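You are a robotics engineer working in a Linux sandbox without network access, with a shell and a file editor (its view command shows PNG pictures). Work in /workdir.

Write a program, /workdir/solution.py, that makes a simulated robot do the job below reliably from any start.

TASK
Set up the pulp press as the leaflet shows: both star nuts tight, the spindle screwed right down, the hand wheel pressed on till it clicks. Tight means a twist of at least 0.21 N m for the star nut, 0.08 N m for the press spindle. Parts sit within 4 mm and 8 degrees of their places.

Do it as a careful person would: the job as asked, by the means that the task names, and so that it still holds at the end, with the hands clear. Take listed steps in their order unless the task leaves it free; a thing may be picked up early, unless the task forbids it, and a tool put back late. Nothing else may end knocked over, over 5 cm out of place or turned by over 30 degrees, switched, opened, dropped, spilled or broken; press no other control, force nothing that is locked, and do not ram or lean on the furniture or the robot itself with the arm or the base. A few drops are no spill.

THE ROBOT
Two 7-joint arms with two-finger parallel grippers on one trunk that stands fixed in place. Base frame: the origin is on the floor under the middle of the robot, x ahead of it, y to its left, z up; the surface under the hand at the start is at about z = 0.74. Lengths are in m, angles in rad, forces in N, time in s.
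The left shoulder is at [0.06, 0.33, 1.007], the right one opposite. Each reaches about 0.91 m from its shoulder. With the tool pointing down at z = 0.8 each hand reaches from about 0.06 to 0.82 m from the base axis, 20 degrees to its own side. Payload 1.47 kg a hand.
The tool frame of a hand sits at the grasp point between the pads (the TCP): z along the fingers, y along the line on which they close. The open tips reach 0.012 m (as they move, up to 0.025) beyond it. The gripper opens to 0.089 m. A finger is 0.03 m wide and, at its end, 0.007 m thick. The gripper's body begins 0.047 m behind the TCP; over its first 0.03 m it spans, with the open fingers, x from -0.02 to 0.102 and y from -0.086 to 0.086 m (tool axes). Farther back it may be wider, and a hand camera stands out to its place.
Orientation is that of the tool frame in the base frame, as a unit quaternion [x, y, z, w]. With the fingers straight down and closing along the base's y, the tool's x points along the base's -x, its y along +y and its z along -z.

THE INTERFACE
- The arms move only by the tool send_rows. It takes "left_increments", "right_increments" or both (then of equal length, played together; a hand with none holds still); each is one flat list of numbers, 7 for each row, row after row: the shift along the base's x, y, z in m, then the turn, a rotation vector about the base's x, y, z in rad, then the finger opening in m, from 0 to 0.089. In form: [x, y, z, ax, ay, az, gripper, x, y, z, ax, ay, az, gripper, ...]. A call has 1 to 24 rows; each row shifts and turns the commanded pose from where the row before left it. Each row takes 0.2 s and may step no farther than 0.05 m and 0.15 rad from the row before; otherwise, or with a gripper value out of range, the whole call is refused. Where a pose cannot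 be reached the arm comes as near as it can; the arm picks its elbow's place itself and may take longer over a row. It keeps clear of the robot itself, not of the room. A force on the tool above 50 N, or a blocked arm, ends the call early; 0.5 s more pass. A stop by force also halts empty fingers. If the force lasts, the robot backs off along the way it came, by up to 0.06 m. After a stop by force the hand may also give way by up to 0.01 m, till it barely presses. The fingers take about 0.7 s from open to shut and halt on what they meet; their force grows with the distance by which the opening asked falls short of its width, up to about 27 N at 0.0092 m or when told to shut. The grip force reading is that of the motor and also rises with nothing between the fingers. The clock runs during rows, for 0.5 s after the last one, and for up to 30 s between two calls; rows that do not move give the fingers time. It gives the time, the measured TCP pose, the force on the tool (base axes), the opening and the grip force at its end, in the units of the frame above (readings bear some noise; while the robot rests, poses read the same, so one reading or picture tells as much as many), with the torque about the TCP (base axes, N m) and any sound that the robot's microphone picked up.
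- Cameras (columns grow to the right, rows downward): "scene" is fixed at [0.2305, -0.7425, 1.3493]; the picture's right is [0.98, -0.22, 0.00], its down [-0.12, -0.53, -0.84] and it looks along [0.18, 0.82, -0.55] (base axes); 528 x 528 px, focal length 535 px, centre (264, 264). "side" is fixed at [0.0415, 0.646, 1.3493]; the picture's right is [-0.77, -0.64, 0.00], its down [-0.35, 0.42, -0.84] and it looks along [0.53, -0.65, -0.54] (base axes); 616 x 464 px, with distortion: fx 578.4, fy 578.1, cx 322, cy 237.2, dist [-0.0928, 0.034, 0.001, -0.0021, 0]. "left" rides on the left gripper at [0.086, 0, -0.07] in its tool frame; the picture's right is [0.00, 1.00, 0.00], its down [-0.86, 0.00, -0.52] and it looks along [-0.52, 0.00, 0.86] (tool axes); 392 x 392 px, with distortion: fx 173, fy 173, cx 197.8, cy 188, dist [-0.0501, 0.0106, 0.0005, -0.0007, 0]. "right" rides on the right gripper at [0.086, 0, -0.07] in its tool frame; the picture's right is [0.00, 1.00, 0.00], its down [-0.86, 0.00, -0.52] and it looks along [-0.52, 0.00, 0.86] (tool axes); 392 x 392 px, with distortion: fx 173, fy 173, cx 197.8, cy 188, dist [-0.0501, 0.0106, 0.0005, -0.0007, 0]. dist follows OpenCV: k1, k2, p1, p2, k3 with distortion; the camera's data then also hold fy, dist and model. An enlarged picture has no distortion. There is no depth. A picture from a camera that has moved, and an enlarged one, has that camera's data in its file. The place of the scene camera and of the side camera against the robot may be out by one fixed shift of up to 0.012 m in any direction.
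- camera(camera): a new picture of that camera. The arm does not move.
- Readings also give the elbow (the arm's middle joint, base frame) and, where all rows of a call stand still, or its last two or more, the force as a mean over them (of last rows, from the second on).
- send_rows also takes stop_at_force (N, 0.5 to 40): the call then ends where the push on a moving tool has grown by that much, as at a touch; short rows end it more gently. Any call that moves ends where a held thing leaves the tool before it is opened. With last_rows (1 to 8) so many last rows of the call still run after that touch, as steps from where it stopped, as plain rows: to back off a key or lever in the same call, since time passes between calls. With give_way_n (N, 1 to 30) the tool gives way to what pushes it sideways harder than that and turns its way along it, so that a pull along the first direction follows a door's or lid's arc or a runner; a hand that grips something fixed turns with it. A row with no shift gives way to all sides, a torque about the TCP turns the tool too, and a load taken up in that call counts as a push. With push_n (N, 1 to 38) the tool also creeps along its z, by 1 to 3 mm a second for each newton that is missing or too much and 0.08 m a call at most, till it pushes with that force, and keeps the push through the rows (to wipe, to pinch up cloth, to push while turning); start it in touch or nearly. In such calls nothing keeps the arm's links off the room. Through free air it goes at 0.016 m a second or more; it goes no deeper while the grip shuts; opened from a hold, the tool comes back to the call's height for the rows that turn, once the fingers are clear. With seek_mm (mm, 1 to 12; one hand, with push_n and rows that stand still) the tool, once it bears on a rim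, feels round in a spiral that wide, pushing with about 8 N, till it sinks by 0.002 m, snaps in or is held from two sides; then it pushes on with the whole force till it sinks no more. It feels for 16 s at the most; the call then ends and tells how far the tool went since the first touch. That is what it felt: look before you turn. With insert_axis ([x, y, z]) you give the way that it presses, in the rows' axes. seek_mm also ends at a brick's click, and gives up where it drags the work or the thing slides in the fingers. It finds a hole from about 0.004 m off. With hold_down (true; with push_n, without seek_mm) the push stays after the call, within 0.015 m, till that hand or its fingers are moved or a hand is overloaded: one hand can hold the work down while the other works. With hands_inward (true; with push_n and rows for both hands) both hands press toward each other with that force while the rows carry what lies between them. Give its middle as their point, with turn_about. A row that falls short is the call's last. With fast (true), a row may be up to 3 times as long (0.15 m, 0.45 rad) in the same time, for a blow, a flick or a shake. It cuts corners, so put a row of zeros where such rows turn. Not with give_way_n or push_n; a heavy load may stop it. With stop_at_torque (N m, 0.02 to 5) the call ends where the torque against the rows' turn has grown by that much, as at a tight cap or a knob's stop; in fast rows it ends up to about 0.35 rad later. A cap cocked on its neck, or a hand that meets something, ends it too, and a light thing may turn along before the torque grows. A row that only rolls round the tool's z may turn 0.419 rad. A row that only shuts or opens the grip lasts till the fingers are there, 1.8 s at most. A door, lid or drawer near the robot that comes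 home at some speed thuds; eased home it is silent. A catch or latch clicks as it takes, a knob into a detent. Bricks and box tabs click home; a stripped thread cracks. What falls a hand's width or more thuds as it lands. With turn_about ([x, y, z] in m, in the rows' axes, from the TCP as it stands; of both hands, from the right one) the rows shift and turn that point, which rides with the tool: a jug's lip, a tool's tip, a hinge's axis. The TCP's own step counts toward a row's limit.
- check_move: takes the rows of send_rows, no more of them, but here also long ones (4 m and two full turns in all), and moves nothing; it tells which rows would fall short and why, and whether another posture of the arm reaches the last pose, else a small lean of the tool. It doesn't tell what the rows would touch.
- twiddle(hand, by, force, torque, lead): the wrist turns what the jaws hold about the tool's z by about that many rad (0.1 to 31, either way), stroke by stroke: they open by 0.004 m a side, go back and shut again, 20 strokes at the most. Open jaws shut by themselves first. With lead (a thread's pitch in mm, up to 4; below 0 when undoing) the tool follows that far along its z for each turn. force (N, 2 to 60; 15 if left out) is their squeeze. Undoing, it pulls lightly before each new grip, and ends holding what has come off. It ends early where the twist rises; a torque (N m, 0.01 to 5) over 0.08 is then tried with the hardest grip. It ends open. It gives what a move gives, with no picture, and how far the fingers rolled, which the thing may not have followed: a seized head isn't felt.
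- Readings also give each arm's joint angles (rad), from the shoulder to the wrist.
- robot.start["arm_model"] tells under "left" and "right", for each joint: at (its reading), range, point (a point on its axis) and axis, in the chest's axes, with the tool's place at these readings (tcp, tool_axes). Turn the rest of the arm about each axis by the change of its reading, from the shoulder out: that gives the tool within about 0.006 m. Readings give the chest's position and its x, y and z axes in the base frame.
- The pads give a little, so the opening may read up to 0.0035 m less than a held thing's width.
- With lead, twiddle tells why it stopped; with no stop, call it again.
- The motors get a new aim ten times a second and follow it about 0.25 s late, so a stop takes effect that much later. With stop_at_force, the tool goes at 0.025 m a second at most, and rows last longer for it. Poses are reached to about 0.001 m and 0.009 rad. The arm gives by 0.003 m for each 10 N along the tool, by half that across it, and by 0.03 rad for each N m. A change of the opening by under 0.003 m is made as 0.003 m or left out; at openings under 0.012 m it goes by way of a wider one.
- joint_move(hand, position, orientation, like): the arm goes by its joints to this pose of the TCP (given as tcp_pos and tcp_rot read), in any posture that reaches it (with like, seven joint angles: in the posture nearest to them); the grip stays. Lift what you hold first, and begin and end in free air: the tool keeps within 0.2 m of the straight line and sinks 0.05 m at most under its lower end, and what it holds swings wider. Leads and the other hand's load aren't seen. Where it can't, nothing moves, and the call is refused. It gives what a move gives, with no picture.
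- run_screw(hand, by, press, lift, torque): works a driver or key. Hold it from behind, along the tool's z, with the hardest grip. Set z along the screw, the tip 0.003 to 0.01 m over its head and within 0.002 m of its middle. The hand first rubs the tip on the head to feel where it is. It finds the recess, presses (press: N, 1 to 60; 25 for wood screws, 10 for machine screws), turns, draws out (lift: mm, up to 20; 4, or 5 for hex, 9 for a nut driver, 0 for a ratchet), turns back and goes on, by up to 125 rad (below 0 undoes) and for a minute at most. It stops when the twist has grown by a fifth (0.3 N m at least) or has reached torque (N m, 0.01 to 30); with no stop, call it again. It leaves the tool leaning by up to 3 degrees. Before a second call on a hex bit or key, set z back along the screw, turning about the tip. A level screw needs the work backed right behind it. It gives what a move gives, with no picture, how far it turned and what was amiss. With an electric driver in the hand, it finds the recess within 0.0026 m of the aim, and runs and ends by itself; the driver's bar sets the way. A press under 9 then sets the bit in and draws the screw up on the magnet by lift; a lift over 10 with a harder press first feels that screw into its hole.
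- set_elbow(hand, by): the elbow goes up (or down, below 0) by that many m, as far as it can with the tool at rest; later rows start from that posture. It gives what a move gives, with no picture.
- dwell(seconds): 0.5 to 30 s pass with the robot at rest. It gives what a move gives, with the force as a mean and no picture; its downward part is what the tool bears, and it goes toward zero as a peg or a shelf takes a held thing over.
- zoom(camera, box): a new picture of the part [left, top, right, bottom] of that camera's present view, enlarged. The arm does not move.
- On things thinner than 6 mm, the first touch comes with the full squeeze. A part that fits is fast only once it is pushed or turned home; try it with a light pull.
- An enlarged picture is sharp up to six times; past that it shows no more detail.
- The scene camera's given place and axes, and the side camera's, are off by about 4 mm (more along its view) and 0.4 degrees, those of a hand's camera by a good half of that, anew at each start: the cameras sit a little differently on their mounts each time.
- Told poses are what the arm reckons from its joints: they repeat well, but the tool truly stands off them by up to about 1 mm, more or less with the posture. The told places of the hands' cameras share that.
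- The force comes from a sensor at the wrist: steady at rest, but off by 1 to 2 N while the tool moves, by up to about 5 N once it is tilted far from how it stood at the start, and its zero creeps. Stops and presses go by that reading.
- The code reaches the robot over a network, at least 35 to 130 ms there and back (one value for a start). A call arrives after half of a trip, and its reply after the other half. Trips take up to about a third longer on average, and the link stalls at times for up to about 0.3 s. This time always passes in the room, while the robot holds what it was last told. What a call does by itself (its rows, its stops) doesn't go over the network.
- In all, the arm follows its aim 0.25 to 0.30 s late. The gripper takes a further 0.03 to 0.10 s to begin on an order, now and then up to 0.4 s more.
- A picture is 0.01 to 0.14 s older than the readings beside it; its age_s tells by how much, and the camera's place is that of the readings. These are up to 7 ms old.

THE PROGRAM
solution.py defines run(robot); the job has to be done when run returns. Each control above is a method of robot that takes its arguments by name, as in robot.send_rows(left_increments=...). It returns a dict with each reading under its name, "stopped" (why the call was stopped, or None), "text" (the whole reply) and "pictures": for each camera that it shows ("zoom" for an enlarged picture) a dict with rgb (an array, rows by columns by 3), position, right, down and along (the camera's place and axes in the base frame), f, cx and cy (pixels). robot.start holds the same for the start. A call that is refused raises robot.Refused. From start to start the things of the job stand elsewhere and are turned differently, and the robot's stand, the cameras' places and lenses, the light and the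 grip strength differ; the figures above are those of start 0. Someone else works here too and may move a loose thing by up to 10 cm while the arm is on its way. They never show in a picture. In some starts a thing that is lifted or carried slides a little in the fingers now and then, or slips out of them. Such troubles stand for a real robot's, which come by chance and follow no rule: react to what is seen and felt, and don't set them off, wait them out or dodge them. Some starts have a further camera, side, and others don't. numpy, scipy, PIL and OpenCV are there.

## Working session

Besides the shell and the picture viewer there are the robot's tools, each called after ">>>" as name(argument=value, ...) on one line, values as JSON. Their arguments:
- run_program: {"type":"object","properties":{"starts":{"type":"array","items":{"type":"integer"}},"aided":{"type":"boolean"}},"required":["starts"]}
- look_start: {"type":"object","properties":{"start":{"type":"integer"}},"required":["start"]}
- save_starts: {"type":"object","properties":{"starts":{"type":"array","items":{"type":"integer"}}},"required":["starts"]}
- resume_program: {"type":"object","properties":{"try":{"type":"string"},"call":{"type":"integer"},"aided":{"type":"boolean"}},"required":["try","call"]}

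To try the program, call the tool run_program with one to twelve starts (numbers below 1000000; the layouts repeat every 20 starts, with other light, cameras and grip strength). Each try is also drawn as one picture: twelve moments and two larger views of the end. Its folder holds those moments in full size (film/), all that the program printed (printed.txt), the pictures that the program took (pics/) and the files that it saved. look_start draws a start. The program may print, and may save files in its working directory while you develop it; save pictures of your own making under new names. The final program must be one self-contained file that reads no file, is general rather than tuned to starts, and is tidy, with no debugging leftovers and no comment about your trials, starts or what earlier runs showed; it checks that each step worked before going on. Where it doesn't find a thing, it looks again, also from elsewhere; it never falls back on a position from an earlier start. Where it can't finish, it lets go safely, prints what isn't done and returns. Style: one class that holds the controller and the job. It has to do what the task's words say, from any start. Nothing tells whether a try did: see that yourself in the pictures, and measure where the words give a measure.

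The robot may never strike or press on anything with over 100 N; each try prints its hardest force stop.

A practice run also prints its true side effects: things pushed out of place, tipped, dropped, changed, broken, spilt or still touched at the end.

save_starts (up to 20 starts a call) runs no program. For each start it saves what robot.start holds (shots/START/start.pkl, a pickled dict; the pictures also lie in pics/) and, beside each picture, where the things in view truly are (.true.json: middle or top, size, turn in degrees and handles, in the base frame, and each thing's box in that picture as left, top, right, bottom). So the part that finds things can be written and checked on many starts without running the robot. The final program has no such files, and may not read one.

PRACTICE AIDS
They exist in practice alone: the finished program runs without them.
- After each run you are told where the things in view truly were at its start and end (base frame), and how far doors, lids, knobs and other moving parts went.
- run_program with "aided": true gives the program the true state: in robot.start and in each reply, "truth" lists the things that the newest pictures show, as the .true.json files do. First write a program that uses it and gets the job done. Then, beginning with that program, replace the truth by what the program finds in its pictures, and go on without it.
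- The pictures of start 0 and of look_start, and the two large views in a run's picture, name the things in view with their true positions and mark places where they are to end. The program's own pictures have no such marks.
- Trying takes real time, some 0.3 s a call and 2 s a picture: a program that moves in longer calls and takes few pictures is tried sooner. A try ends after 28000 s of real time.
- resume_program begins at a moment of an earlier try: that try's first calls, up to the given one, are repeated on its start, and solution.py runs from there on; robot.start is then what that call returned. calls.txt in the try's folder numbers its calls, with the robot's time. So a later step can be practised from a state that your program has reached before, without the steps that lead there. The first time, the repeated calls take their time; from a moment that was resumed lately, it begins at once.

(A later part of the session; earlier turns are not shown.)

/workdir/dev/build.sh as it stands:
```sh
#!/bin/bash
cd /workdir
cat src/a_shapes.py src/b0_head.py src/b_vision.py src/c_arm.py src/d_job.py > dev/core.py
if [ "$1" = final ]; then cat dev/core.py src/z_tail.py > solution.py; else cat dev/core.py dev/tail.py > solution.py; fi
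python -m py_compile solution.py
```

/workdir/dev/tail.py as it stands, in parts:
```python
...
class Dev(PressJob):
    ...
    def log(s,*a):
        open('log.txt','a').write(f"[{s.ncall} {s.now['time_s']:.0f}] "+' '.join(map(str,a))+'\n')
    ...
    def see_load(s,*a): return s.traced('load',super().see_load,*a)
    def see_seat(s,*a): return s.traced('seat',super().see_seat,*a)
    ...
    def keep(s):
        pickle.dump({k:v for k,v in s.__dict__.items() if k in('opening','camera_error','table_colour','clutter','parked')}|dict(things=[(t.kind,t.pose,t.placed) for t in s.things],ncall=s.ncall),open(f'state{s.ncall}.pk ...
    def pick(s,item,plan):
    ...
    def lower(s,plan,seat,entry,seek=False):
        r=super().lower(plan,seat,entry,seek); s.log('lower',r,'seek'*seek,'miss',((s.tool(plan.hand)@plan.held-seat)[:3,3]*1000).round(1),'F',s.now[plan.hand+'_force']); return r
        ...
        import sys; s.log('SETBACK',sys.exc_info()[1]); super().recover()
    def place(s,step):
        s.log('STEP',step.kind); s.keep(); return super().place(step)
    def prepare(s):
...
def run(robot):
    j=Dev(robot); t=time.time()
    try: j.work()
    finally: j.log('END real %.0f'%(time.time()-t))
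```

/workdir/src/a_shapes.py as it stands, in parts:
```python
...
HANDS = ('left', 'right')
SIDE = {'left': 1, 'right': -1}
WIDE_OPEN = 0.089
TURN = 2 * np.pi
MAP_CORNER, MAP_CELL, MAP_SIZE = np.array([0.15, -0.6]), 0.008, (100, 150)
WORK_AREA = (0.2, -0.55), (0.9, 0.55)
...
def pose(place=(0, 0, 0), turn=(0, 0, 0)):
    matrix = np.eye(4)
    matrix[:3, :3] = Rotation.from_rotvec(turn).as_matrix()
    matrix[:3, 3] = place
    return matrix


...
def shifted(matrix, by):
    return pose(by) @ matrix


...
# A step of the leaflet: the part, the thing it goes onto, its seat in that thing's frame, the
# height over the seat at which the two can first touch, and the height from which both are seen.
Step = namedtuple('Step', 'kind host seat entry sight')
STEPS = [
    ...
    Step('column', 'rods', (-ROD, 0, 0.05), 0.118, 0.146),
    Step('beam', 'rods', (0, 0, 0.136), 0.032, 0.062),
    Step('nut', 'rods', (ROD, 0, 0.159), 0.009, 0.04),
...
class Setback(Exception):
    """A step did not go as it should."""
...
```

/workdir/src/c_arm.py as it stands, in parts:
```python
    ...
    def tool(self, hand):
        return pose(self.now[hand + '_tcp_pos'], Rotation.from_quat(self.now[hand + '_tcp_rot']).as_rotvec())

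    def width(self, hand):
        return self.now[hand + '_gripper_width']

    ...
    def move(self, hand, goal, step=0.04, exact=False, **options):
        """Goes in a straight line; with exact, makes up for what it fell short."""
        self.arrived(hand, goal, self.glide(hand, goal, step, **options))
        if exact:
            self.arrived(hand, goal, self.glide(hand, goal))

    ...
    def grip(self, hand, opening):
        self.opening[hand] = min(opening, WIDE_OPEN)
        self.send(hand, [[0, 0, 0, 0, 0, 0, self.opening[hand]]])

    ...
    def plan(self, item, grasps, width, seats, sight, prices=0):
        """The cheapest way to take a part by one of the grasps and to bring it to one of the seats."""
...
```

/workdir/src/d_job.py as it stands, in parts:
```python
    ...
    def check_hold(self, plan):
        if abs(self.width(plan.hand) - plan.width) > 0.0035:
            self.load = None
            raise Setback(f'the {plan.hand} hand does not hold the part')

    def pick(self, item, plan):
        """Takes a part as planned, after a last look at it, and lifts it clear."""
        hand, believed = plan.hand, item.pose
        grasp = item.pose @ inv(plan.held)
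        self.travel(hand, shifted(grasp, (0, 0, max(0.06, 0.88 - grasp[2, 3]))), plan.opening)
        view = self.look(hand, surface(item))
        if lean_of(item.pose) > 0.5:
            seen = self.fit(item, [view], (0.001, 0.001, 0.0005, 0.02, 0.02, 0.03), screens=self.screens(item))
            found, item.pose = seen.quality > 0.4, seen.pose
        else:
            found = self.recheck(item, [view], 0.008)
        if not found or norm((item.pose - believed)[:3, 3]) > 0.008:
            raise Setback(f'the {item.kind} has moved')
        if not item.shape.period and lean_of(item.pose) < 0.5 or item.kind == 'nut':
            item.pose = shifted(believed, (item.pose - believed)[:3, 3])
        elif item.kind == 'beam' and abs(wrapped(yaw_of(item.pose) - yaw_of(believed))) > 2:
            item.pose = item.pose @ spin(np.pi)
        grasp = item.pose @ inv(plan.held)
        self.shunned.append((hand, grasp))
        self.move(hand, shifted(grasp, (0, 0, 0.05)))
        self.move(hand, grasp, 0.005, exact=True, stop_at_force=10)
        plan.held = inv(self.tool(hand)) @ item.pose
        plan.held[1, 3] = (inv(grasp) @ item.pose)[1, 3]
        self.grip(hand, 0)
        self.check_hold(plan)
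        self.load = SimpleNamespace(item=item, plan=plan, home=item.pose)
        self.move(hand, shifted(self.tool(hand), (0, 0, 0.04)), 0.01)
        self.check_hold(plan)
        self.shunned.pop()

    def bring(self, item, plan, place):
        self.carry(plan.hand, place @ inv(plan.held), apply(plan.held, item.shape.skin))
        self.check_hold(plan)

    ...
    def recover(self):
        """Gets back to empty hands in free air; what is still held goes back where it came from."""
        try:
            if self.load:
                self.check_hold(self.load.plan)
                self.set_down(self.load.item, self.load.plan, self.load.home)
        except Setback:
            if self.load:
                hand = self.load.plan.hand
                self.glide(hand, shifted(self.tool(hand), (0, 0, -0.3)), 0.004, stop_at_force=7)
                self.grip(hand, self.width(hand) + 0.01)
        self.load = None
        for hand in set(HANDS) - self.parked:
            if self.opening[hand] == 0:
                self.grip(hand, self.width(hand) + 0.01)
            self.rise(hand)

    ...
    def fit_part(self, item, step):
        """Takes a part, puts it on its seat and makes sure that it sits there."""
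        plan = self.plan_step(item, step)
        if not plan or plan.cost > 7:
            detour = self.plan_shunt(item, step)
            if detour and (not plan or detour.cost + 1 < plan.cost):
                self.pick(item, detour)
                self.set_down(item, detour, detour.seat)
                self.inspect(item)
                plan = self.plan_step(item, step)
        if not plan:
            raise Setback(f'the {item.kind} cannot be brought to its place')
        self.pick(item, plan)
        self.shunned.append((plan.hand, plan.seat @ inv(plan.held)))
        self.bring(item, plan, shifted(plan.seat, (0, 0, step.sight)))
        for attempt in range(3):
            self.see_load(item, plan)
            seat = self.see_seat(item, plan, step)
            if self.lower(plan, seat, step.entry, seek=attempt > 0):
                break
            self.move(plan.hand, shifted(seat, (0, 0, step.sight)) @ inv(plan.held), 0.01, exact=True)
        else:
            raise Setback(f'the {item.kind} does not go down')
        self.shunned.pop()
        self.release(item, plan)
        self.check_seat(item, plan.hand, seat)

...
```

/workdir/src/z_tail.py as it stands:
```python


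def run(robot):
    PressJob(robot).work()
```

```bash
cd /workdir; ls runs | tail -12; ls runs/015_start4 | head -60; sed -n '/STEP beam/,$p' runs/015_start4/log.txt | cut -c1-220
```

```text
013_start8
013_start9
014_start12
014_start15
014_start16
014_start17
014_start18
014_start19
015_start0
015_start3
015_start4
015_start9
calls.txt
f0084_look_cup.jpg
f0095_load_cup.jpg
f0096_seat_stand.jpg
f0103_check_cup.jpg
f0108_look_pan.jpg
f0118_load_pan.jpg
f0119_seat_stand.jpg
f0126_check_pan.jpg
f0131_look_basket.jpg
f0141_load_basket.jpg
f0142_seat_pan.jpg
f0149_check_basket.jpg
f0154_look_plate.jpg
f0164_load_plate.jpg
f0165_seat_basket.jpg
f0172_check_plate.jpg
f0178_look_column.jpg
f0189_load_column.jpg
f0190_seat_rods.jpg
f0198_check_column.jpg
f0203_look_column.jpg
f0213_load_column.jpg
f0214_seat_rods.jpg
f0222_check_column.jpg
f0228_look_beam.jpg
f0238_load_beam.jpg
f0239_seat_rods.jpg
f0254_look_beam.jpg
f0259_look_beam.jpg
f0264_look_beam.jpg
f0274_load_beam.jpg
f0275_seat_rods.jpg
f0289_look_beam.jpg
f0294_look_beam.jpg
f0300_look_beam.jpg
f0314_look_beam.jpg
f0319_look_beam.jpg
f0324_look_beam.jpg
f0328_look_beam.jpg
f0332_look_beam.jpg
f0337_look_beam.jpg
f0342_look_beam.jpg
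f0353_look_beam.jpg
f0358_look_beam.jpg
f0363_look_beam.jpg
f0374_look_beam.jpg
f0379_look_beam.jpg
f0385_look_beam.jpg
f0395_load_beam.jpg
f0396_seat_rods.jpg
f0411_look_beam.jpg
f0416_look_beam.jpg
f0422_look_beam.jpg
f0432_load_beam.jpg
f0433_seat_rods.jpg
film
film.png
log.txt
pics
[222 326] STEP beam
[222 326] PICK beam left w 0.0279 tilt 0 0 cost 0.2 [ 0.3002 -0.0333  0.74  ] -> [ 0.4953 -0.0225  0.876 ]
[228 334] look beam q 0.81 [ 0.3009 -0.0349  0.74  ] d [-0.3  1.9  0. ] rot [0.  0.  1.1] off [-0.1  0.1  0.5] tilt 0
[233 342]   width 0.0281
[238 349] load beam q 0.87 [ 0.4958 -0.0221  0.9382] d [0.1 0.  0.2] rot [0.  0.3 0.2] off [ 0.9 -0.   0.7] tilt 0
[239 349] seat rods q 0.00 [ 0.4953 -0.0225  0.74  ] d [0. 0. 0.] rot [0. 0. 0.] off [-0.7  1.5  0. ] tilt 0
[239 349] SETBACK the rods is not where it was
[246 361]     send_rows {'stop_at_force': 7} ["stopped in row 14 (left hand): the force on the tool changed by as much as was asked; the commanded pose now lies on the row's line, as far along as the tool got"]
[246 361] lower True  miss [ 0.4 -0.1  0.9] F [-0.3, 0.3, -1.7]
[259 378] look beam q 0.91 [ 0.3007 -0.0335  0.74  ] d [-0.2 -1.1  0. ] rot [0.  0.  0.8] off [-0.3  1.5  0.5] tilt 0
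[259 378] PICK beam right w 0.0279 tilt 0 0 cost 0.1 [ 0.3007 -0.0335  0.74  ] -> [ 0.4953 -0.0225  0.876 ]
[264 387] look beam q 0.89 [ 0.3007 -0.0335  0.74  ] d [ 0.6 -1.   0. ] rot [0.  0.  0.8] off [-0.3  1.5  0.5] tilt 0
[269 394]   width 0.0281
[274 402] load beam q 0.99 [ 0.4948 -0.0215  0.9381] d [ 0.4  0.5 -0.1] rot [-0.1  0.4  0.3] off [-0.1  1.5  0.6] tilt 0
[275 402] seat rods q 0.00 [ 0.4953 -0.0225  0.74  ] d [0. 0. 0.] rot [0. 0. 0.] off [-0.7  1.5  0. ] tilt 0
[275 402] SETBACK the rods is not where it was
[282 415]     send_rows {'stop_at_force': 7} ["stopped in row 14 (right hand): the force on the tool changed by as much as was asked; the commanded pose now lies on the row's line, as far along as the tool got"]
[282 415] lower True  miss [ 0.4  0.7 -0.1] F [-0.1, -1.1, -0.5]
[294 429] look beam q 0.85 [ 0.3002 -0.0324  0.74  ] d [-0.4 -0.6  0. ] rot [0. 0. 1.] off [-0.8  1.6  0.5] tilt 0
[294 429] PICK beam left w 0.0279 tilt 0 0 cost 0.3 [ 0.3002 -0.0324  0.74  ] -> [ 0.4953 -0.0225  0.876 ]
[300 437] look beam q 0.81 [ 0.3012 -0.034   0.74  ] d [0. 0. 0.] rot [0. 0. 0.] off [ 0.2 -0.   0.5] tilt 0
[305 444]   width 0.0281
[307 448]     send_rows {} ['heard: thud', 'stopped in row 6 (left hand): the held thing left the tool; the commanded pose is now the measured one']
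[307 448] SETBACK the left hand did not get there (stopped in row 6 (left hand): the held thing left the tool; the commanded pose is now the measured one)
[319 463] look beam q 0.06 [ 0.3034 -0.0352  0.74  ] d [ 2.2 -1.1  0. ] rot [ 0.   0.  -2.6] off [-26.6   1.8   0.5] tilt 0
[328 475] look beam q 0.86 [ 0.3295 -0.0358  0.74  ] d [0.8 0.7 0. ] rot [ 0.   0.  -0.3] off [-0.5  1.2  0.5] tilt 0
[337 487] look beam q 0.81 [ 0.3296 -0.0359  0.74  ] d [-0.8  0.4  0. ] rot [ 0.   0.  -0.3] off [-0.4  1.1  0.5] tilt 0
[337 487] PICK beam right w 0.0279 tilt 0 0 cost 0.2 [ 0.3296 -0.0359  0.74  ] -> [ 0.4953 -0.0225  0.876 ]
[342 492] look beam q 0.86 [ 0.3295 -0.0361  0.74  ] d [0. 0. 0.] rot [0. 0. 0.] off [-0.5  0.9  0.5] tilt 0
[347 499]     send_rows {} ['stopped in row 5 (right hand): the held thing left the tool; the commanded pose is now the measured one']
[347 499]   width 0.0
[347 499] SETBACK the right hand did not get there (stopped in row 5 (right hand): the held thing left the tool; the commanded pose is now the measured one)
[358 513] look beam q 0.86 [ 0.3302 -0.0368  0.74  ] d [0. 0. 0.] rot [0. 0. 0.] off [-0.8  1.2  0.5] tilt 0
[358 513] PICK beam right w 0.0279 tilt 9 9 cost 0.4 [ 0.3302 -0.0368  0.74  ] -> [ 0.4953 -0.0225  0.876 ]
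[363 521] look beam q 0.89 [ 0.3303 -0.0369  0.74  ] d [0. 0. 0.] rot [0. 0. 0.] off [-0.7  1.1  0.5] tilt 0
[368 528]     send_rows {} ['stopped in row 5 (right hand): the held thing left the tool; the commanded pose is now the measured one']
[368 528]   width 0.0
[368 528] SETBACK the right hand did not get there (stopped in row 5 (right hand): the held thing left the tool; the commanded pose is now the measured one)
[379 541] look beam q 0.86 [ 0.3297 -0.0373  0.74  ] d [0. 0. 0.] rot [0. 0. 0.] off [-0.3  1.7  0.5] tilt 0
[379 541] PICK beam left w 0.0279 tilt 17 17 cost 0.8 [ 0.3297 -0.0373  0.74  ] -> [ 0.4953 -0.0225  0.876 ]
[385 550] look beam q 0.84 [ 0.3305 -0.0392  0.74  ] d [0. 0. 0.] rot [0. 0. 0.] off [ 0.5 -0.2  0.5] tilt 0
[390 557]   width 0.0281
[395 563] load beam q 0.86 [ 0.4958 -0.0229  0.939 ] d [-0.1 -0.5  1. ] rot [0.2 0.1 0.1] off [0.8 0.  0.5] tilt 0
[396 563] seat rods q 0.00 [ 0.4953 -0.0225  0.74  ] d [0. 0. 0.] rot [0. 0. 0.] off [-0.7  1.5  0. ] tilt 0
[396 563] SETBACK the rods is not where it was
[403 575]     send_rows {'stop_at_force': 7} ["stopped in row 14 (left hand): the force on the tool changed by as much as was asked; the commanded pose now lies on the row's line, as far along as the tool got"]
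[403 575] lower False  miss [ 0.1 -0.1  4.5] F [-0.3, 0.3, -2.2]
[416 592] look beam q 0.83 [ 0.3306 -0.0377  0.74  ] d [0.4 0.6 0. ] rot [0.  0.  0.9] off [-0.4  1.3  0.5] tilt 0
[416 592] PICK beam left w 0.0279 tilt 17 17 cost 0.8 [ 0.3306 -0.0377  0.74  ] -> [ 0.4953 -0.0225  0.876 ]
[422 601] look beam q 0.83 [ 0.3314 -0.0395  0.74  ] d [0. 0. 0.] rot [0. 0. 0.] off [ 0.4 -0.5  0.5] tilt 0
[427 608]   width 0.0281
[432 616] load beam q 0.86 [ 0.4956 -0.0226  0.9383] d [ 0.4 -0.2  0.4] rot [ 0.1 -0.   0. ] off [-0.4  0.3  0.8] tilt 0
[433 616] seat rods q 0.00 [ 0.4953 -0.0225  0.74  ] d [0. 0. 0.] rot [0. 0. 0.] off [-0.7  1.5  0. ] tilt 0
[433 616] SETBACK the rods is not where it was
[440 629]     send_rows {'stop_at_force': 7} ["stopped in row 14 (left hand): the force on the tool changed by as much as was asked; the commanded pose now lies on the row's line, as far along as the tool got"]
[440 629] lower True  miss [-0.3 -0.   3. ] F [-0.2, 0.6, -2.3]
[444 635] END real 691
```

```bash
cd /workdir; tail -60 runs/015_start4/calls.txt | cut -c1-260; sed -n '/STEP basket/,$p' runs/015_start3/log.txt | cut -c1-200 | head -30
```

```text
385 549.6 s zoom
386 550.7 s send_rows
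387 553.4 s send_rows
388 554.2 s send_rows
389 555.4 s send_rows
390 556.9 s send_rows
391 558.7 s send_rows
392 561.9 s send_rows
393 562.6 s send_rows
394 563.4 s send_rows
395 563.5 s zoom
396 563.7 s zoom
397 564.5 s send_rows
398 567.7 s send_rows
399 569.4 s send_rows
400 570.2 s send_rows
401 571.0 s send_rows
402 571.9 s send_rows
403 575.2 s send_rows
404 576.2 s send_rows
405 577.4 s send_rows
406 579.0 s send_rows
407 581.7 s joint_move
408 584.7 s joint_move
409 585.4 s send_rows
410 586.2 s send_rows
411 586.3 s zoom
412 587.1 s send_rows
413 591.0 s joint_move
414 591.8 s send_rows
415 592.5 s send_rows
416 592.6 s zoom
417 593.8 s send_rows
418 596.1 s joint_move
419 598.7 s joint_move
420 599.9 s send_rows
421 600.7 s send_rows
422 600.7 s zoom
423 601.9 s send_rows
424 604.5 s send_rows
425 605.3 s send_rows
426 606.5 s send_rows
427 608.0 s send_rows
428 609.8 s send_rows
429 614.2 s send_rows
430 615.0 s send_rows
431 615.8 s send_rows
432 615.8 s zoom
433 616.0 s zoom
434 616.8 s send_rows
435 621.2 s send_rows
436 622.9 s send_rows
437 623.7 s send_rows
438 624.5 s send_rows
439 625.3 s send_rows
440 628.8 s send_rows
441 629.7 s send_rows
442 630.9 s send_rows
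443 632.5 s send_rows
444 635.0 s joint_move
[125 194] STEP basket
[125 194] PICK basket left w 0.0797 tilt 0 0 cost 0.1 [0.4186 0.2524 0.74  ] -> [0.5231 0.0686 0.794 ]
[130 201] look basket q 0.90 [0.4193 0.2536 0.74  ] d [-0.3  0.2  0. ] rot [ 0.  0. -0.] off [-0.7  1.6  0. ] tilt 0
[135 210]   width 0.0801
[136 212]     send_rows {} ['heard: thud', 'stopped in row 6 (left hand): the held thing left the tool; the commanded pose is now the measured one']
[136 212] SETBACK the left hand did not get there (stopped in row 6 (left hand): the held thing left the tool; the commanded pose is now the measured one)
[147 225] look basket q 0.11 [0.4193 0.2534 0.74  ] d [-0.  -0.2  0. ] rot [ 0.  0. -0.] off [-23.7 -20.6 -10. ] tilt 90
[156 237] look basket q 0.14 [0.42   0.2523 0.74  ] d [ 0.7 -1.3  0. ] rot [0. 0. 0.] off [-23.  -21.7 -10. ] tilt 90
[156 237] SETBACK the basket is not where it seemed to be
[197 274] SETBACK the basket is not to be seen
[239 317] SETBACK the basket is not to be seen
[281 360] SETBACK the basket is not to be seen
[323 403] SETBACK the basket is not to be seen
[365 444] SETBACK the basket is not to be seen
[366 448] END real 457
```

```bash
cd /workdir; sed -n 128,140p runs/015_start3/calls.txt; cat > solution.py <<'EOF'
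def run(robot):
    def go(rows):
        r=robot.send_rows(left_increments=sum(rows,[]))
        print(r['time_s'],r['stopped'],r['left_gripper_width'],r['left_finger_force'],r['left_tcp_pos'],[l for l in r['text'].split('\n') if 'heard' in l])
        return r
    print(list(robot.start.keys()))
    w=0.075
    go([[0,0,0,0,0,0,w]])
    go([[0,0,0.008,0,0,0,w]]*5)
    go([[0,0,0.02,0,0,0,w]]*4)
    r=robot.camera(camera='left')
    print([t for t in r.get('truth',[]) if 'basket' in t['name']])
EOF
```

```text
128 200.3 s send_rows
129 201.1 s send_rows
130 201.1 s zoom
131 202.3 s send_rows
132 205.9 s send_rows
133 206.7 s send_rows
134 208.5 s send_rows
135 210.1 s send_rows
136 212.2 s send_rows
137 214.0 s send_rows
138 214.8 s send_rows
139 216.4 s joint_move
140 217.8 s send_rows
```

>>> resume_program(try="015_start3", call=134, aided=true)

```text
start 3: the program ran to its end; ended at 212 s after 4 calls; force stops 0; side effects: press basket is still touched; picture: runs/016_start3/film.png
truly, at the start (base frame, m): press stand middle [0.534, 0.04, 0.824], turned 21.0 degrees; catch cup middle [0.313, 0.241, 0.76], turned -88.0 degrees; spouted pan middle [0.589, 0.258, 0.752], turned 117.0 degrees; pulp basket middle [0.42, 0.252, 0.77], turned -128.0 degrees; pressing plate middle [0.302, 0.154, 0.755], turned -86.0 degrees; press column middle [0.542, -0.119, 0.793], turned -78.0 degrees; press column middle [0.484, -0.131, 0.793], turned -78.0 degrees; press beam middle [0.285, -0.001, 0.749], turned -97.0 degrees; star nut middle [0.349, 0.079, 0.749], turned -56.0 degrees; star nut middle [0.354, -0.104, 0.749], turned 113.0 degrees; press spindle middle [0.425, -0.144, 0.783], turned 102.0 degrees; hand wheel middle [0.432, -0.242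, 0.748], turned 62.0 degrees; peg board middle [0.484, -0.131, 0.76], turned -78.0 degrees; ginger shot bottle middle [0.46, -0.345, 0.78], turned -85.0 degrees; kale shot bottle middle [0.38, -0.345, 0.78], turned -95.0 degrees; beet shot bottle middle [0.54, -0.345, 0.78], turned -75.0 degrees
truly, at the end (base frame, m): press stand middle [0.534, 0.04, 0.824], turned 21.0 degrees; catch cup middle [0.555, -0.013, 0.765], turned 170.0 degrees; spouted pan middle [0.529, 0.054, 0.802], turned 20.0 degrees; pulp basket middle [0.419, 0.253, 0.89], turned -128.0 degrees; pressing plate middle [0.302, 0.154, 0.755], turned -86.0 degrees; press column middle [0.542, -0.119, 0.793], turned -78.0 degrees; press column middle [0.484, -0.131, 0.793], turned -78.0 degrees; press beam middle [0.285, -0.001, 0.749], turned -97.0 degrees; star nut middle [0.349, 0.079, 0.749], turned -56.0 degrees; star nut middle [0.354, -0.104, 0.749], turned 113.0 degrees; press spindle middle [0.425, -0.144, 0.783], turned 102.0 degrees; hand wheel middle [0.432, -0.242, 0.748], turned 62.0 degrees; carrot shot bottle middle [0.38, -0.42, 0.78], turned -100.0 degrees; kale shot bottle middle [0.38, -0.345, 0.78], turned -95.0 degrees; pear shot bottle middle [0.46, -0.42, 0.78], turned -90.0 degrees; ginger shot bottle middle [0.46, -0.345, 0.78], turned -85.0 degrees
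['stopped', 'text', 'time_s', 'left_tcp_pos', 'left_tcp_rot', 'left_force', 'left_mean force', 'left_wrist_torque', 'left_gripper_width', 'left_finger_force', 'left_joint angles', 'left_elbow', 'right_tcp_pos', 'right_tcp_rot', 'right_force', 'right_mean force', 'right_wrist_torque', 'right_gripper_width', 'right_finger_force', 'right_joint angles', 'right_elbow', "left joints allow a turn about the tool's z of", 'chest position', 'chest axes', 'truth', 'pictures', 'arm_model']
209.3 None 0.0801 16.8 [0.4193, 0.2533, 0.788] []
210.9 None 0.0801 16.9 [0.4188, 0.2541, 0.8279] []
212.4 None 0.0801 17.0 [0.4191, 0.2535, 0.9081] []
[{'name': 'pulp basket', 'centre': [0.419, 0.253, 0.89], 'size': [0.079, 0.079, 0.06], 'yaw': -128.0, 'tilt': 0, 'foot_top_z': [0.86, 0.92]}]
```

```bash
cd /workdir; cat > solution.py <<'EOF'
def run(robot):
    def go(rows):
        r=robot.send_rows(left_increments=sum(rows,[]))
        print(r['time_s'],r['stopped'],r['left_gripper_width'],r['left_finger_force'],r['left_tcp_pos'],[l for l in r['text'].split('\n') if 'heard' in l])
        return r
    print(list(robot.start['pictures'].keys()))
    w=0.0
    go([[0,0,0,0,0,0,w]])
    go([[0,0,0.008,0,0,0,w]]*5)
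    go([[0,0,0.02,0,0,0,w]]*4)
    r=robot.camera(camera='left')
    print([t for t in r.get('truth',[]) if 'basket' in t['name']])
EOF
```

```text
(no output)
```

>>> resume_program(try="015_start3", call=134, aided=true)

```text
start 3: the program ran to its end; ended at 213 s after 4 calls; force stops 0; side effects: press basket is still touched; picture: runs/017_start3/film.png
truly, at the start (base frame, m): press stand middle [0.534, 0.04, 0.824], turned 21.0 degrees; catch cup middle [0.313, 0.241, 0.76], turned -88.0 degrees; spouted pan middle [0.589, 0.258, 0.752], turned 117.0 degrees; pulp basket middle [0.42, 0.252, 0.77], turned -128.0 degrees; pressing plate middle [0.302, 0.154, 0.755], turned -86.0 degrees; press column middle [0.542, -0.119, 0.793], turned -78.0 degrees; press column middle [0.484, -0.131, 0.793], turned -78.0 degrees; press beam middle [0.285, -0.001, 0.749], turned -97.0 degrees; star nut middle [0.349, 0.079, 0.749], turned -56.0 degrees; star nut middle [0.354, -0.104, 0.749], turned 113.0 degrees; press spindle middle [0.425, -0.144, 0.783], turned 102.0 degrees; hand wheel middle [0.432, -0.242, 0.748], turned 62.0 degrees; peg board middle [0.484, -0.131, 0.76], turned -78.0 degrees; ginger shot bottle middle [0.46, -0.345, 0.78], turned -85.0 degrees; kale shot bottle middle [0.38, -0.345, 0.78], turned -95.0 degrees; beet shot bottle middle [0.54, -0.345, 0.78], turned -75.0 degrees
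truly, at the end (base frame, m): press stand middle [0.534, 0.04, 0.824], turned 21.0 degrees; catch cup middle [0.555, -0.013, 0.765], turned 170.0 degrees; spouted pan middle [0.529, 0.054, 0.802], turned 20.0 degrees; pulp basket middle [0.419, 0.253, 0.889], turned -128.0 degrees; pressing plate middle [0.302, 0.154, 0.755], turned -86.0 degrees; press column middle [0.542, -0.119, 0.793], turned -78.0 degrees; press column middle [0.484, -0.131, 0.793], turned -78.0 degrees; press beam middle [0.285, -0.001, 0.749], turned -97.0 degrees; star nut middle [0.349, 0.079, 0.749], turned -56.0 degrees; star nut middle [0.354, -0.104, 0.749], turned 113.0 degrees; press spindle middle [0.425, -0.144, 0.783], turned 102.0 degrees; hand wheel middle [0.432, -0.242, 0.748], turned 62.0 degrees; carrot shot bottle middle [0.38, -0.42, 0.78], turned -100.0 degrees; kale shot bottle middle [0.38, -0.345, 0.78], turned -95.0 degrees; pear shot bottle middle [0.46, -0.42, 0.78], turned -90.0 degrees; ginger shot bottle middle [0.46, -0.345, 0.78], turned -85.0 degrees
[]
209.3 None 0.0801 27.7 [0.4194, 0.2533, 0.7881] []
210.9 None 0.0801 27.7 [0.419, 0.254, 0.828] []
213.2 None 0.0801 27.8 [0.4191, 0.2535, 0.9076] []
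[{'name': 'pulp basket', 'centre': [0.419, 0.253, 0.89], 'size': [0.079, 0.079, 0.06], 'yaw': -128.0, 'tilt': 0, 'foot_top_z': [0.859, 0.92]}]
```

```bash
cd /workdir
grep -h "width" -B0 runs/015_start*/log.txt | awk '{print $4}' | sort | uniq -c | tr '\n' ';'
python - <<'EOF'
import re
p='src/d_job.py'; s=open(p).read()
s=s.replace("""        if abs(self.width(plan.hand) - plan.width) > 0.0035:
            self.load = None""","""        if abs(self.width(plan.hand) - plan.width) > 0.003:
            self.load = None""")
s=s.replace("""        self.grip(hand, 0)
        self.check_hold(plan)
        self.load = SimpleNamespace(item=item, plan=plan, home=item.pose)
        self.move(hand, shifted(self.tool(hand), (0, 0, 0.04)), 0.01)
        self.check_hold(plan)
        self.shunned.pop()
""","""        self.grip(hand, max(plan.width - SQUEEZE, 0))
        self.check_hold(plan)
        self.shunned.pop()
        self.load = SimpleNamespace(item=item, plan=plan, home=item.pose)
        self.move(hand, shifted(self.tool(hand), (0, 0, 0.04)), 0.01)
        self.check_hold(plan)
""")
s=s.replace("""        self.shunned.append((plan.hand, plan.seat @ inv(plan.held)))
        self.bring(item, plan, shifted(plan.seat, (0, 0, step.sight)))
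        for attempt in range(3):
            self.see_load(item, plan)
            seat = self.see_seat(item, plan, step)
            if self.lower(plan, seat, step.entry, seek=attempt > 0):
                break
            self.move(plan.hand, shifted(seat, (0, 0, step.sight)) @ inv(plan.held), 0.01, exact=True)
        else:
            raise Setback(f'the {item.kind} does not go down')
        self.shunned.pop()
""","""        above = shifted(plan.seat, (0, 0, step.sight))
        inward = np.sign(above[:3, 1] @ (self.arm[plan.hand].points[0] - above[:3, 3]))
        vantage = above @ pose((0, inward * step.aside, 0))
        self.bring(item, plan, vantage)
        for attempt in range(3):
            self.see_load(item, plan)
            seat = self.see_seat(item, plan, step)
            if step.aside:
                self.move(plan.hand, above @ inv(plan.held), 0.02)
            if self.lower(plan, seat, step.entry, seek=attempt > 0):
                break
            self.move(plan.hand, shifted(seat, (0, 0, step.sight)) @ inv(plan.held), 0.01)
            self.move(plan.hand, vantage @ inv(plan.held), 0.02, exact=True)
        else:
            self.shunned.append((plan.hand, plan.seat @ inv(plan.held)))
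            raise Setback(f'the {item.kind} does not go down')
""")
s=s.replace("""        for hand in set(HANDS) - self.parked:
            if self.opening[hand] == 0:
                self.grip(hand, self.width(hand) + 0.01)
""","""        for hand in set(HANDS) - self.parked:
            if self.width(hand) > self.opening[hand] + 0.002:
                self.grip(hand, self.width(hand) + 0.01)
""")
open(p,'w').write(s)
p='src/a_shapes.py'; s=open(p).read()
s=s.replace("WIDE_OPEN = 0.089\n","WIDE_OPEN = 0.089\nSQUEEZE = 0.006\n")
s=s.replace("""# height over the seat at which the two can first touch, and the height from which both are seen.
Step = namedtuple('Step', 'kind host seat entry sight')""","""# height over the seat at which the two can first touch, and how high and how far aside the part
# is held for both to be seen.
Step = namedtuple('Step', 'kind host seat entry sight aside', defaults=[0])""")
s=s.replace("0.032, 0.062),","0.032, 0.062, 0.05),")
open(p,'w').write(s)
p='dev/tail.py'; s=open(p).read()
s=s.replace("""    def place(s,step):
        s.log('STEP',step.kind); s.keep(); return super().place(step)""","""    done=0; skip=0
    def place(s,step):
        if s.skip>0: s.skip-=1; return True
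        s.log('STEP',step.kind); s.keep(); r=super().place(step); s.done+=1; return r""")
s=s.replace("ncall=s.ncall)","ncall=s.ncall,done=s.done,skip=s.done)")
s=s.replace("""    j=Dev(robot); t=time.time()""","""    if not robot.start['pictures']:
        for h in HANDS: robot.start['pictures'][h]=robot.camera(camera=h)['pictures'][h]
    j=Dev(robot); t=time.time()""")
open(p,'w').write(s)
EOF
dev/build.sh
```

```text
     42 ;      3 0.0;      1 0.0052;      3 0.0053;      1 0.0183;      2 0.0195;      1 0.0197;      1 0.0199;      1 0.02;      2 0.022;      1 0.0221;      7 0.0279;      6 0.028;      5 0.0281;      1 0.0435;      1 0.0465;      1 0.0468;      2 0.0473;      2 0.0792;      1 0.0797;      1 0.0801;
```

>>> run_program(starts=[0,1,2,3,4,5], aided=true)

```text
start 0: the program ran to its end; ended at 1157 s after 717 calls; force stops 0; side effects: none; picture: runs/018_start0/film.png
truly, at the start (base frame, m): press stand middle [0.484, 0.02, 0.824], turned -90.0 degrees; catch cup middle [0.387, 0.249, 0.76], turned -96.0 degrees; spouted pan middle [0.645, 0.209, 0.752], turned -96.0 degrees; pulp basket middle [0.501, 0.242, 0.77], turned -85.0 degrees; pressing plate middle [0.361, 0.164, 0.755], turned -86.0 degrees; press column middle [0.61, -0.128, 0.793], turned -90.0 degrees; press column middle [0.55, -0.128, 0.793], turned -90.0 degrees; press beam middle [0.347, -0.065, 0.749], turned 92.0 degrees; star nut middle [0.425, -0.11, 0.749], turned 92.0 degrees; star nut middle [0.353, -0.228, 0.749], turned -113.0 degrees; press spindle middle [0.486, -0.166, 0.755], turned -119.0 degrees; hand wheel middle [0.475, -0.265, 0.748], turned 28.0 degrees; kale shot bottle middle [0.43, -0.345, 0.78], turned -95.0 degrees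; peg board middle [0.55, -0.128, 0.76], turned -90.0 degrees; ginger shot bottle middle [0.51, -0.345, 0.78], turned -85.0 degrees; beet shot bottle middle [0.59, -0.345, 0.78], turned -75.0 degrees
truly, at the end (base frame, m): press stand middle [0.484, 0.02, 0.824], turned -90.0 degrees; catch cup middle [0.429, 0.02, 0.765], turned -157.0 degrees; spouted pan middle [0.498, 0.02, 0.802], turned -88.0 degrees; pulp basket middle [0.512, 0.021, 0.824], turned -41.0 degrees; pressing plate middle [0.513, 0.021, 0.849], turned -176.0 degrees; press column middle [0.513, 0.093, 0.833], turned -75.0 degrees; press column middle [0.514, -0.053, 0.833], turned -119.0 degrees; press beam middle [0.514, 0.02, 0.885], turned 90.0 degrees; star nut middle [0.513, 0.093, 0.901], turned 152.0 degrees; star nut middle [0.513, -0.053, 0.901], turned -57.0 degrees; press spindle middle [0.514, 0.02, 0.898], turned -46.0 degrees; hand wheel middle [0.514, 0.02, 0.927], turned -123.0 degrees; carrot shot bottle middle [0.43, -0.42, 0.78], turned -100.0 degrees; kale shot bottle middle [0.43, -0.345, 0.78], turned -95.0 degrees; pear shot bottle middle [0.51, -0.42, 0.78], turned -90.0 degrees; ginger shot bottle middle [0.51, -0.345, 0.78], turned -85.0 degrees
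cup: the left hand does not hold the part
wheel: the left hand did not get there (out of reach)
The press is set up.

start 1: the program ran to its end; ended at 1126 s after 802 calls; force stops 0; side effects: none; picture: runs/018_start1/film.png
truly, at the start (base frame, m): press stand middle [0.436, 0.072, 0.824], turned -90.0 degrees; catch cup middle [0.259, 0.294, 0.76], turned -167.0 degrees; spouted pan middle [0.525, 0.266, 0.752], turned 33.0 degrees; pulp basket middle [0.357, 0.276, 0.77], turned -82.0 degrees; pressing plate middle [0.249, 0.204, 0.755], turned -72.0 degrees; press column middle [0.554, -0.07, 0.793], turned -72.0 degrees; press column middle [0.497, -0.088, 0.793], turned -72.0 degrees; press beam middle [0.261, 0.028, 0.749], turned -100.0 degrees; star nut middle [0.342, -0.117, 0.749], turned 87.0 degrees; star nut middle [0.263, -0.103, 0.749], turned 96.0 degrees; press spindle middle [0.424, -0.034, 0.752], turned 75.0 degrees; hand wheel middle [0.452, -0.217, 0.748], turned -29.0 degrees; peg board middle [0.497, -0.088, 0.76], turned -72.0 degrees; ginger shot bottle middle [0.41, -0.295, 0.78], turned -85.0 degrees; kale shot bottle middle [0.33, -0.295, 0.78], turned -95.0 degrees; beet shot bottle middle [0.49, -0.295, 0.78], turned -75.0 degrees
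truly, at the end (base frame, m): press stand middle [0.436, 0.072, 0.824], turned -90.0 degrees; catch cup middle [0.381, 0.074, 0.765], turned 27.0 degrees; spouted pan middle [0.45, 0.072, 0.802], turned -87.0 degrees; pulp basket middle [0.465, 0.074, 0.824], turned 11.0 degrees; pressing plate middle [0.465, 0.075, 0.849], turned -85.0 degrees; press column middle [0.465, 0.145, 0.833], turned -148.0 degrees; press column middle [0.466, -0.002, 0.833], turned 64.0 degrees; press beam middle [0.466, 0.071, 0.885], turned 90.0 degrees; star nut middle [0.466, -0.001, 0.901], turned 120.0 degrees; star nut middle [0.465, 0.145, 0.901], turned 93.0 degrees; press spindle middle [0.424, -0.034, 0.752], turned 75.0 degrees; hand wheel middle [0.452, -0.217, 0.748], turned -29.0 degrees; carrot shot bottle middle [0.33, -0.37, 0.78], turned -100.0 degrees; kale shot bottle middle [0.33, -0.295, 0.78], turned -95.0 degrees; pear shot bottle middle [0.41, -0.37, 0.78], turned -90.0 degrees; shot rack middle [0.42, -0.53, 0.757], turned -90.0 degrees
pan: the left hand does not hold the part
spindle: the spindle is not where it seemed to be
spindle: the spindle is not where it seemed to be
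spindle: the spindle is not where it seemed to be
spindle: the spindle is not where it seemed to be
spindle: the spindle is not where it seemed to be
spindle: the spindle is not where it seemed to be
spindle: the spindle is not where it seemed to be
Not done: spindle, wheel

start 2: the program ran to its end; ended at 1095 s after 742 calls; force stops 0; side effects: none; picture: runs/018_start2/film.png
truly, at the start (base frame, m): press stand middle [0.438, 0.065, 0.824], turned -84.0 degrees; catch cup middle [0.24, 0.311, 0.76], turned -101.0 degrees; spouted pan middle [0.604, 0.292, 0.752], turned 101.0 degrees; pulp basket middle [0.381, 0.275, 0.77], turned -99.0 degrees; pressing plate middle [0.246, 0.194, 0.755], turned -96.0 degrees; press column middle [0.55, -0.112, 0.793], turned -102.0 degrees; press column middle [0.492, -0.099, 0.793], turned -102.0 degrees; press beam middle [0.267, 0.05, 0.749], turned -65.0 degrees; star nut middle [0.316, -0.115, 0.749], turned -161.0 degrees; star nut middle [0.262, -0.103, 0.749], turned 83.0 degrees; press spindle middle [0.433, -0.087, 0.783], turned 78.0 degrees; hand wheel middle [0.348, -0.219, 0.748], turned 6.0 degrees; peg board middle [0.492, -0.099, 0.76], turned -102.0 degrees; ginger shot bottle middle [0.41, -0.295, 0.78], turned -85.0 degrees; kale shot bottle middle [0.33, -0.295, 0.78], turned -95.0 degrees; beet shot bottle middle [0.49, -0.295, 0.78], turned -75.0 degrees
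truly, at the end (base frame, m): press stand middle [0.438, 0.066, 0.824], turned -84.0 degrees; catch cup middle [0.382, 0.059, 0.765], turned 130.0 degrees; spouted pan middle [0.453, 0.068, 0.802], turned -83.0 degrees; pulp basket middle [0.469, 0.069, 0.824], turned -2.0 degrees; pressing plate middle [0.47, 0.068, 0.849], turned -103.0 degrees; press column middle [0.475, -0.004, 0.833], turned -107.0 degrees; press column middle [0.459, 0.141, 0.833], turned -172.0 degrees; press beam middle [0.466, 0.068, 0.885], turned -84.0 degrees; star nut middle [0.475, -0.004, 0.901], turned 99.0 degrees; star nut middle [0.459, 0.141, 0.901], turned 68.0 degrees; press spindle middle [0.466, 0.068, 0.898], turned -107.0 degrees; hand wheel middle [0.466, 0.068, 0.927], turned 57.0 degrees; carrot shot bottle middle [0.33, -0.37, 0.78], turned -100.0 degrees; kale shot bottle middle [0.33, -0.295, 0.78], turned -95.0 degrees; pear shot bottle middle [0.41, -0.37, 0.78], turned -90.0 degrees; shot rack middle [0.42, -0.53, 0.757], turned -90.0 degrees
beam: the left hand did not get there (out of reach)
wheel: the left hand did not get there (out of reach)
The press is set up.

start 3: the program ran to its end; ended at 1021 s after 648 calls; force stops 0; side effects: none; picture: runs/018_start3/film.png
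truly, at the start (base frame, m): press stand middle [0.534, 0.04, 0.824], turned 21.0 degrees; catch cup middle [0.313, 0.241, 0.76], turned -88.0 degrees; spouted pan middle [0.589, 0.258, 0.752], turned 117.0 degrees; pulp basket middle [0.42, 0.252, 0.77], turned -128.0 degrees; pressing plate middle [0.302, 0.154, 0.755], turned -86.0 degrees; press column middle [0.542, -0.119, 0.793], turned -78.0 degrees; press column middle [0.484, -0.131, 0.793], turned -78.0 degrees; press beam middle [0.285, -0.001, 0.749], turned -97.0 degrees; star nut middle [0.349, 0.079, 0.749], turned -56.0 degrees; star nut middle [0.354, -0.104, 0.749], turned 113.0 degrees; press spindle middle [0.425, -0.144, 0.783], turned 102.0 degrees; hand wheel middle [0.432, -0.242, 0.748], turned 62.0 degrees; peg board middle [0.484, -0.131, 0.76], turned -78.0 degrees; ginger shot bottle middle [0.46, -0.345, 0.78], turned -85.0 degrees; kale shot bottle middle [0.38, -0.345, 0.78], turned -95.0 degrees; beet shot bottle middle [0.54, -0.345, 0.78], turned -75.0 degrees
truly, at the end (base frame, m): press stand middle [0.534, 0.04, 0.824], turned 21.0 degrees; catch cup middle [0.554, -0.014, 0.765], turned -127.0 degrees; spouted pan middle [0.528, 0.054, 0.802], turned 23.0 degrees; pulp basket middle [0.523, 0.068, 0.824], turned 61.0 degrees; pressing plate middle [0.524, 0.068, 0.849], turned -76.0 degrees; press column middle [0.456, 0.041, 0.833], turned 5.0 degrees; press column middle [0.592, 0.093, 0.833], turned 78.0 degrees; press beam middle [0.524, 0.067, 0.885], turned 21.0 degrees; star nut middle [0.455, 0.041, 0.901], turned 85.0 degrees; star nut middle [0.592, 0.094, 0.901], turned 174.0 degrees; press spindle middle [0.524, 0.067, 0.898], turned -72.0 degrees; hand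 wheel middle [0.524, 0.067, 0.927], turned -67.0 degrees; carrot shot bottle middle [0.38, -0.42, 0.78], turned -100.0 degrees; kale shot bottle middle [0.38, -0.345, 0.78], turned -95.0 degrees; pear shot bottle middle [0.46, -0.42, 0.78], turned -90.0 degrees; ginger shot bottle middle [0.46, -0.345, 0.78], turned -85.0 degrees
wheel: the left hand did not get there (out of reach)
The press is set up.

start 4: the program ran to its end; ended at 978 s after 640 calls; force stops 0; side effects: none; picture: runs/018_start4/film.png
truly, at the start (base frame, m): press stand middle [0.497, 0.005, 0.824], turned 178.0 degrees; catch cup middle [0.282, 0.26, 0.76], turned -84.0 degrees; spouted pan middle [0.577, 0.202, 0.752], turned 170.0 degrees; pulp basket middle [0.434, 0.187, 0.77], turned -59.0 degrees; pressing plate middle [0.319, 0.159, 0.755], turned -84.0 degrees; press column middle [0.592, -0.194, 0.793], turned -99.0 degrees; press column middle [0.532, -0.184, 0.793], turned -99.0 degrees; press beam middle [0.301, -0.035, 0.749], turned -82.0 degrees; star nut middle [0.402, -0.165, 0.749], turned -133.0 degrees; star nut middle [0.334, -0.179, 0.749], turned 67.0 degrees; press spindle middle [0.473, -0.175, 0.783], turned 81.0 degrees; hand wheel middle [0.323, -0.262, 0.748], turned 45.0 degrees; peg board middle [0.532, -0.184, 0.76], turned -99.0 degrees; ginger shot bottle middle [0.46, -0.345, 0.78], turned -85.0 degrees; kale shot bottle middle [0.38, -0.345, 0.78], turned -95.0 degrees; beet shot bottle middle [0.54, -0.345, 0.78], turned -75.0 degrees
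truly, at the end (base frame, m): press stand middle [0.497, 0.005, 0.824], turned 178.0 degrees; catch cup middle [0.5, 0.064, 0.765], turned 13.0 degrees; spouted pan middle [0.497, -0.01, 0.802], turned 178.0 degrees; pulp basket middle [0.496, -0.025, 0.824], turned -32.0 degrees; pressing plate middle [0.496, -0.025, 0.849], turned -41.0 degrees; press column middle [0.569, -0.027, 0.833], turned -91.0 degrees; press column middle [0.423, -0.021, 0.833], turned 78.0 degrees; press beam middle [0.496, -0.024, 0.885], turned -3.0 degrees; star nut middle [0.423, -0.022, 0.901], turned 28.0 degrees; star nut middle [0.569, -0.027, 0.901], turned 148.0 degrees; press spindle middle [0.496, -0.024, 0.898], turned 41.0 degrees; hand wheel middle [0.496, -0.024, 0.927], turned -77.0 degrees; carrot shot bottle middle [0.38, -0.42, 0.78], turned -100.0 degrees; kale shot bottle middle [0.38, -0.345, 0.78], turned -95.0 degrees; pear shot bottle middle [0.46, -0.42, 0.78], turned -90.0 degrees; ginger shot bottle middle [0.46, -0.345, 0.78], turned -85.0 degrees
wheel: the right hand did not get there (out of reach)
The press is set up.

start 5: the program ran to its end; ended at 1149 s after 747 calls; force stops 0; side effects: none; picture: runs/018_start5/film.png
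truly, at the start (base frame, m): press stand middle [0.432, 0.012, 0.824], turned 79.0 degrees; catch cup middle [0.307, 0.251, 0.76], turned 9.0 degrees; spouted pan middle [0.613, -0.003, 0.752], turned -174.0 degrees; pulp basket middle [0.566, 0.197, 0.77], turned -135.0 degrees; pressing plate middle [0.406, 0.196, 0.755], turned 105.0 degrees; press column middle [0.575, -0.145, 0.793], turned -90.0 degrees; press column middle [0.515, -0.145, 0.793], turned -90.0 degrees; press beam middle [0.281, -0.006, 0.749], turned -78.0 degrees; star nut middle [0.313, -0.136, 0.749], turned 104.0 degrees; star nut middle [0.392, -0.283, 0.749], turned -38.0 degrees; press spindle middle [0.403, -0.088, 0.752], turned -80.0 degrees; hand wheel middle [0.478, -0.232, 0.748], turned 18.0 degrees; kale shot bottle middle [0.38, -0.345, 0.78], turned -95.0 degrees; ginger shot bottle middle [0.46, -0.345, 0.78], turned -85.0 degrees; peg board middle [0.515, -0.145, 0.76], turned -90.0 degrees; beet shot bottle middle [0.54, -0.345, 0.78], turned -75.0 degrees
truly, at the end (base frame, m): press stand middle [0.432, 0.012, 0.824], turned 79.0 degrees; catch cup middle [0.488, 0.002, 0.765], turned 14.0 degrees; spouted pan middle [0.417, 0.015, 0.802], turned 81.0 degrees; pulp basket middle [0.403, 0.017, 0.824], turned 125.0 degrees; pressing plate middle [0.404, 0.017, 0.849], turned 111.0 degrees; press column middle [0.389, -0.054, 0.833], turned -10.0 degrees; press column middle [0.417, 0.09, 0.833], turned -40.0 degrees; press beam middle [0.403, 0.018, 0.885], turned -101.0 degrees; star nut middle [0.389, -0.054, 0.901], turned -11.0 degrees; star nut middle [0.417, 0.09, 0.901], turned -86.0 degrees; press spindle middle [0.403, 0.018, 0.898], turned -168.0 degrees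; hand wheel middle [0.403, 0.018, 0.927], turned 52.0 degrees; carrot shot bottle middle [0.38, -0.42, 0.78], turned -100.0 degrees; kale shot bottle middle [0.38, -0.345, 0.78], turned -95.0 degrees; pear shot bottle middle [0.46, -0.42, 0.78], turned -90.0 degrees; ginger shot bottle middle [0.46, -0.345, 0.78], turned -85.0 degrees
column: the right hand did not get there (stopped in row 5 (right hand): the held thing left the tool; the commanded pose is now the measured one)
nut: the right hand does not hold the part
wheel: the right hand did not get there (out of reach)
The press is set up.
```

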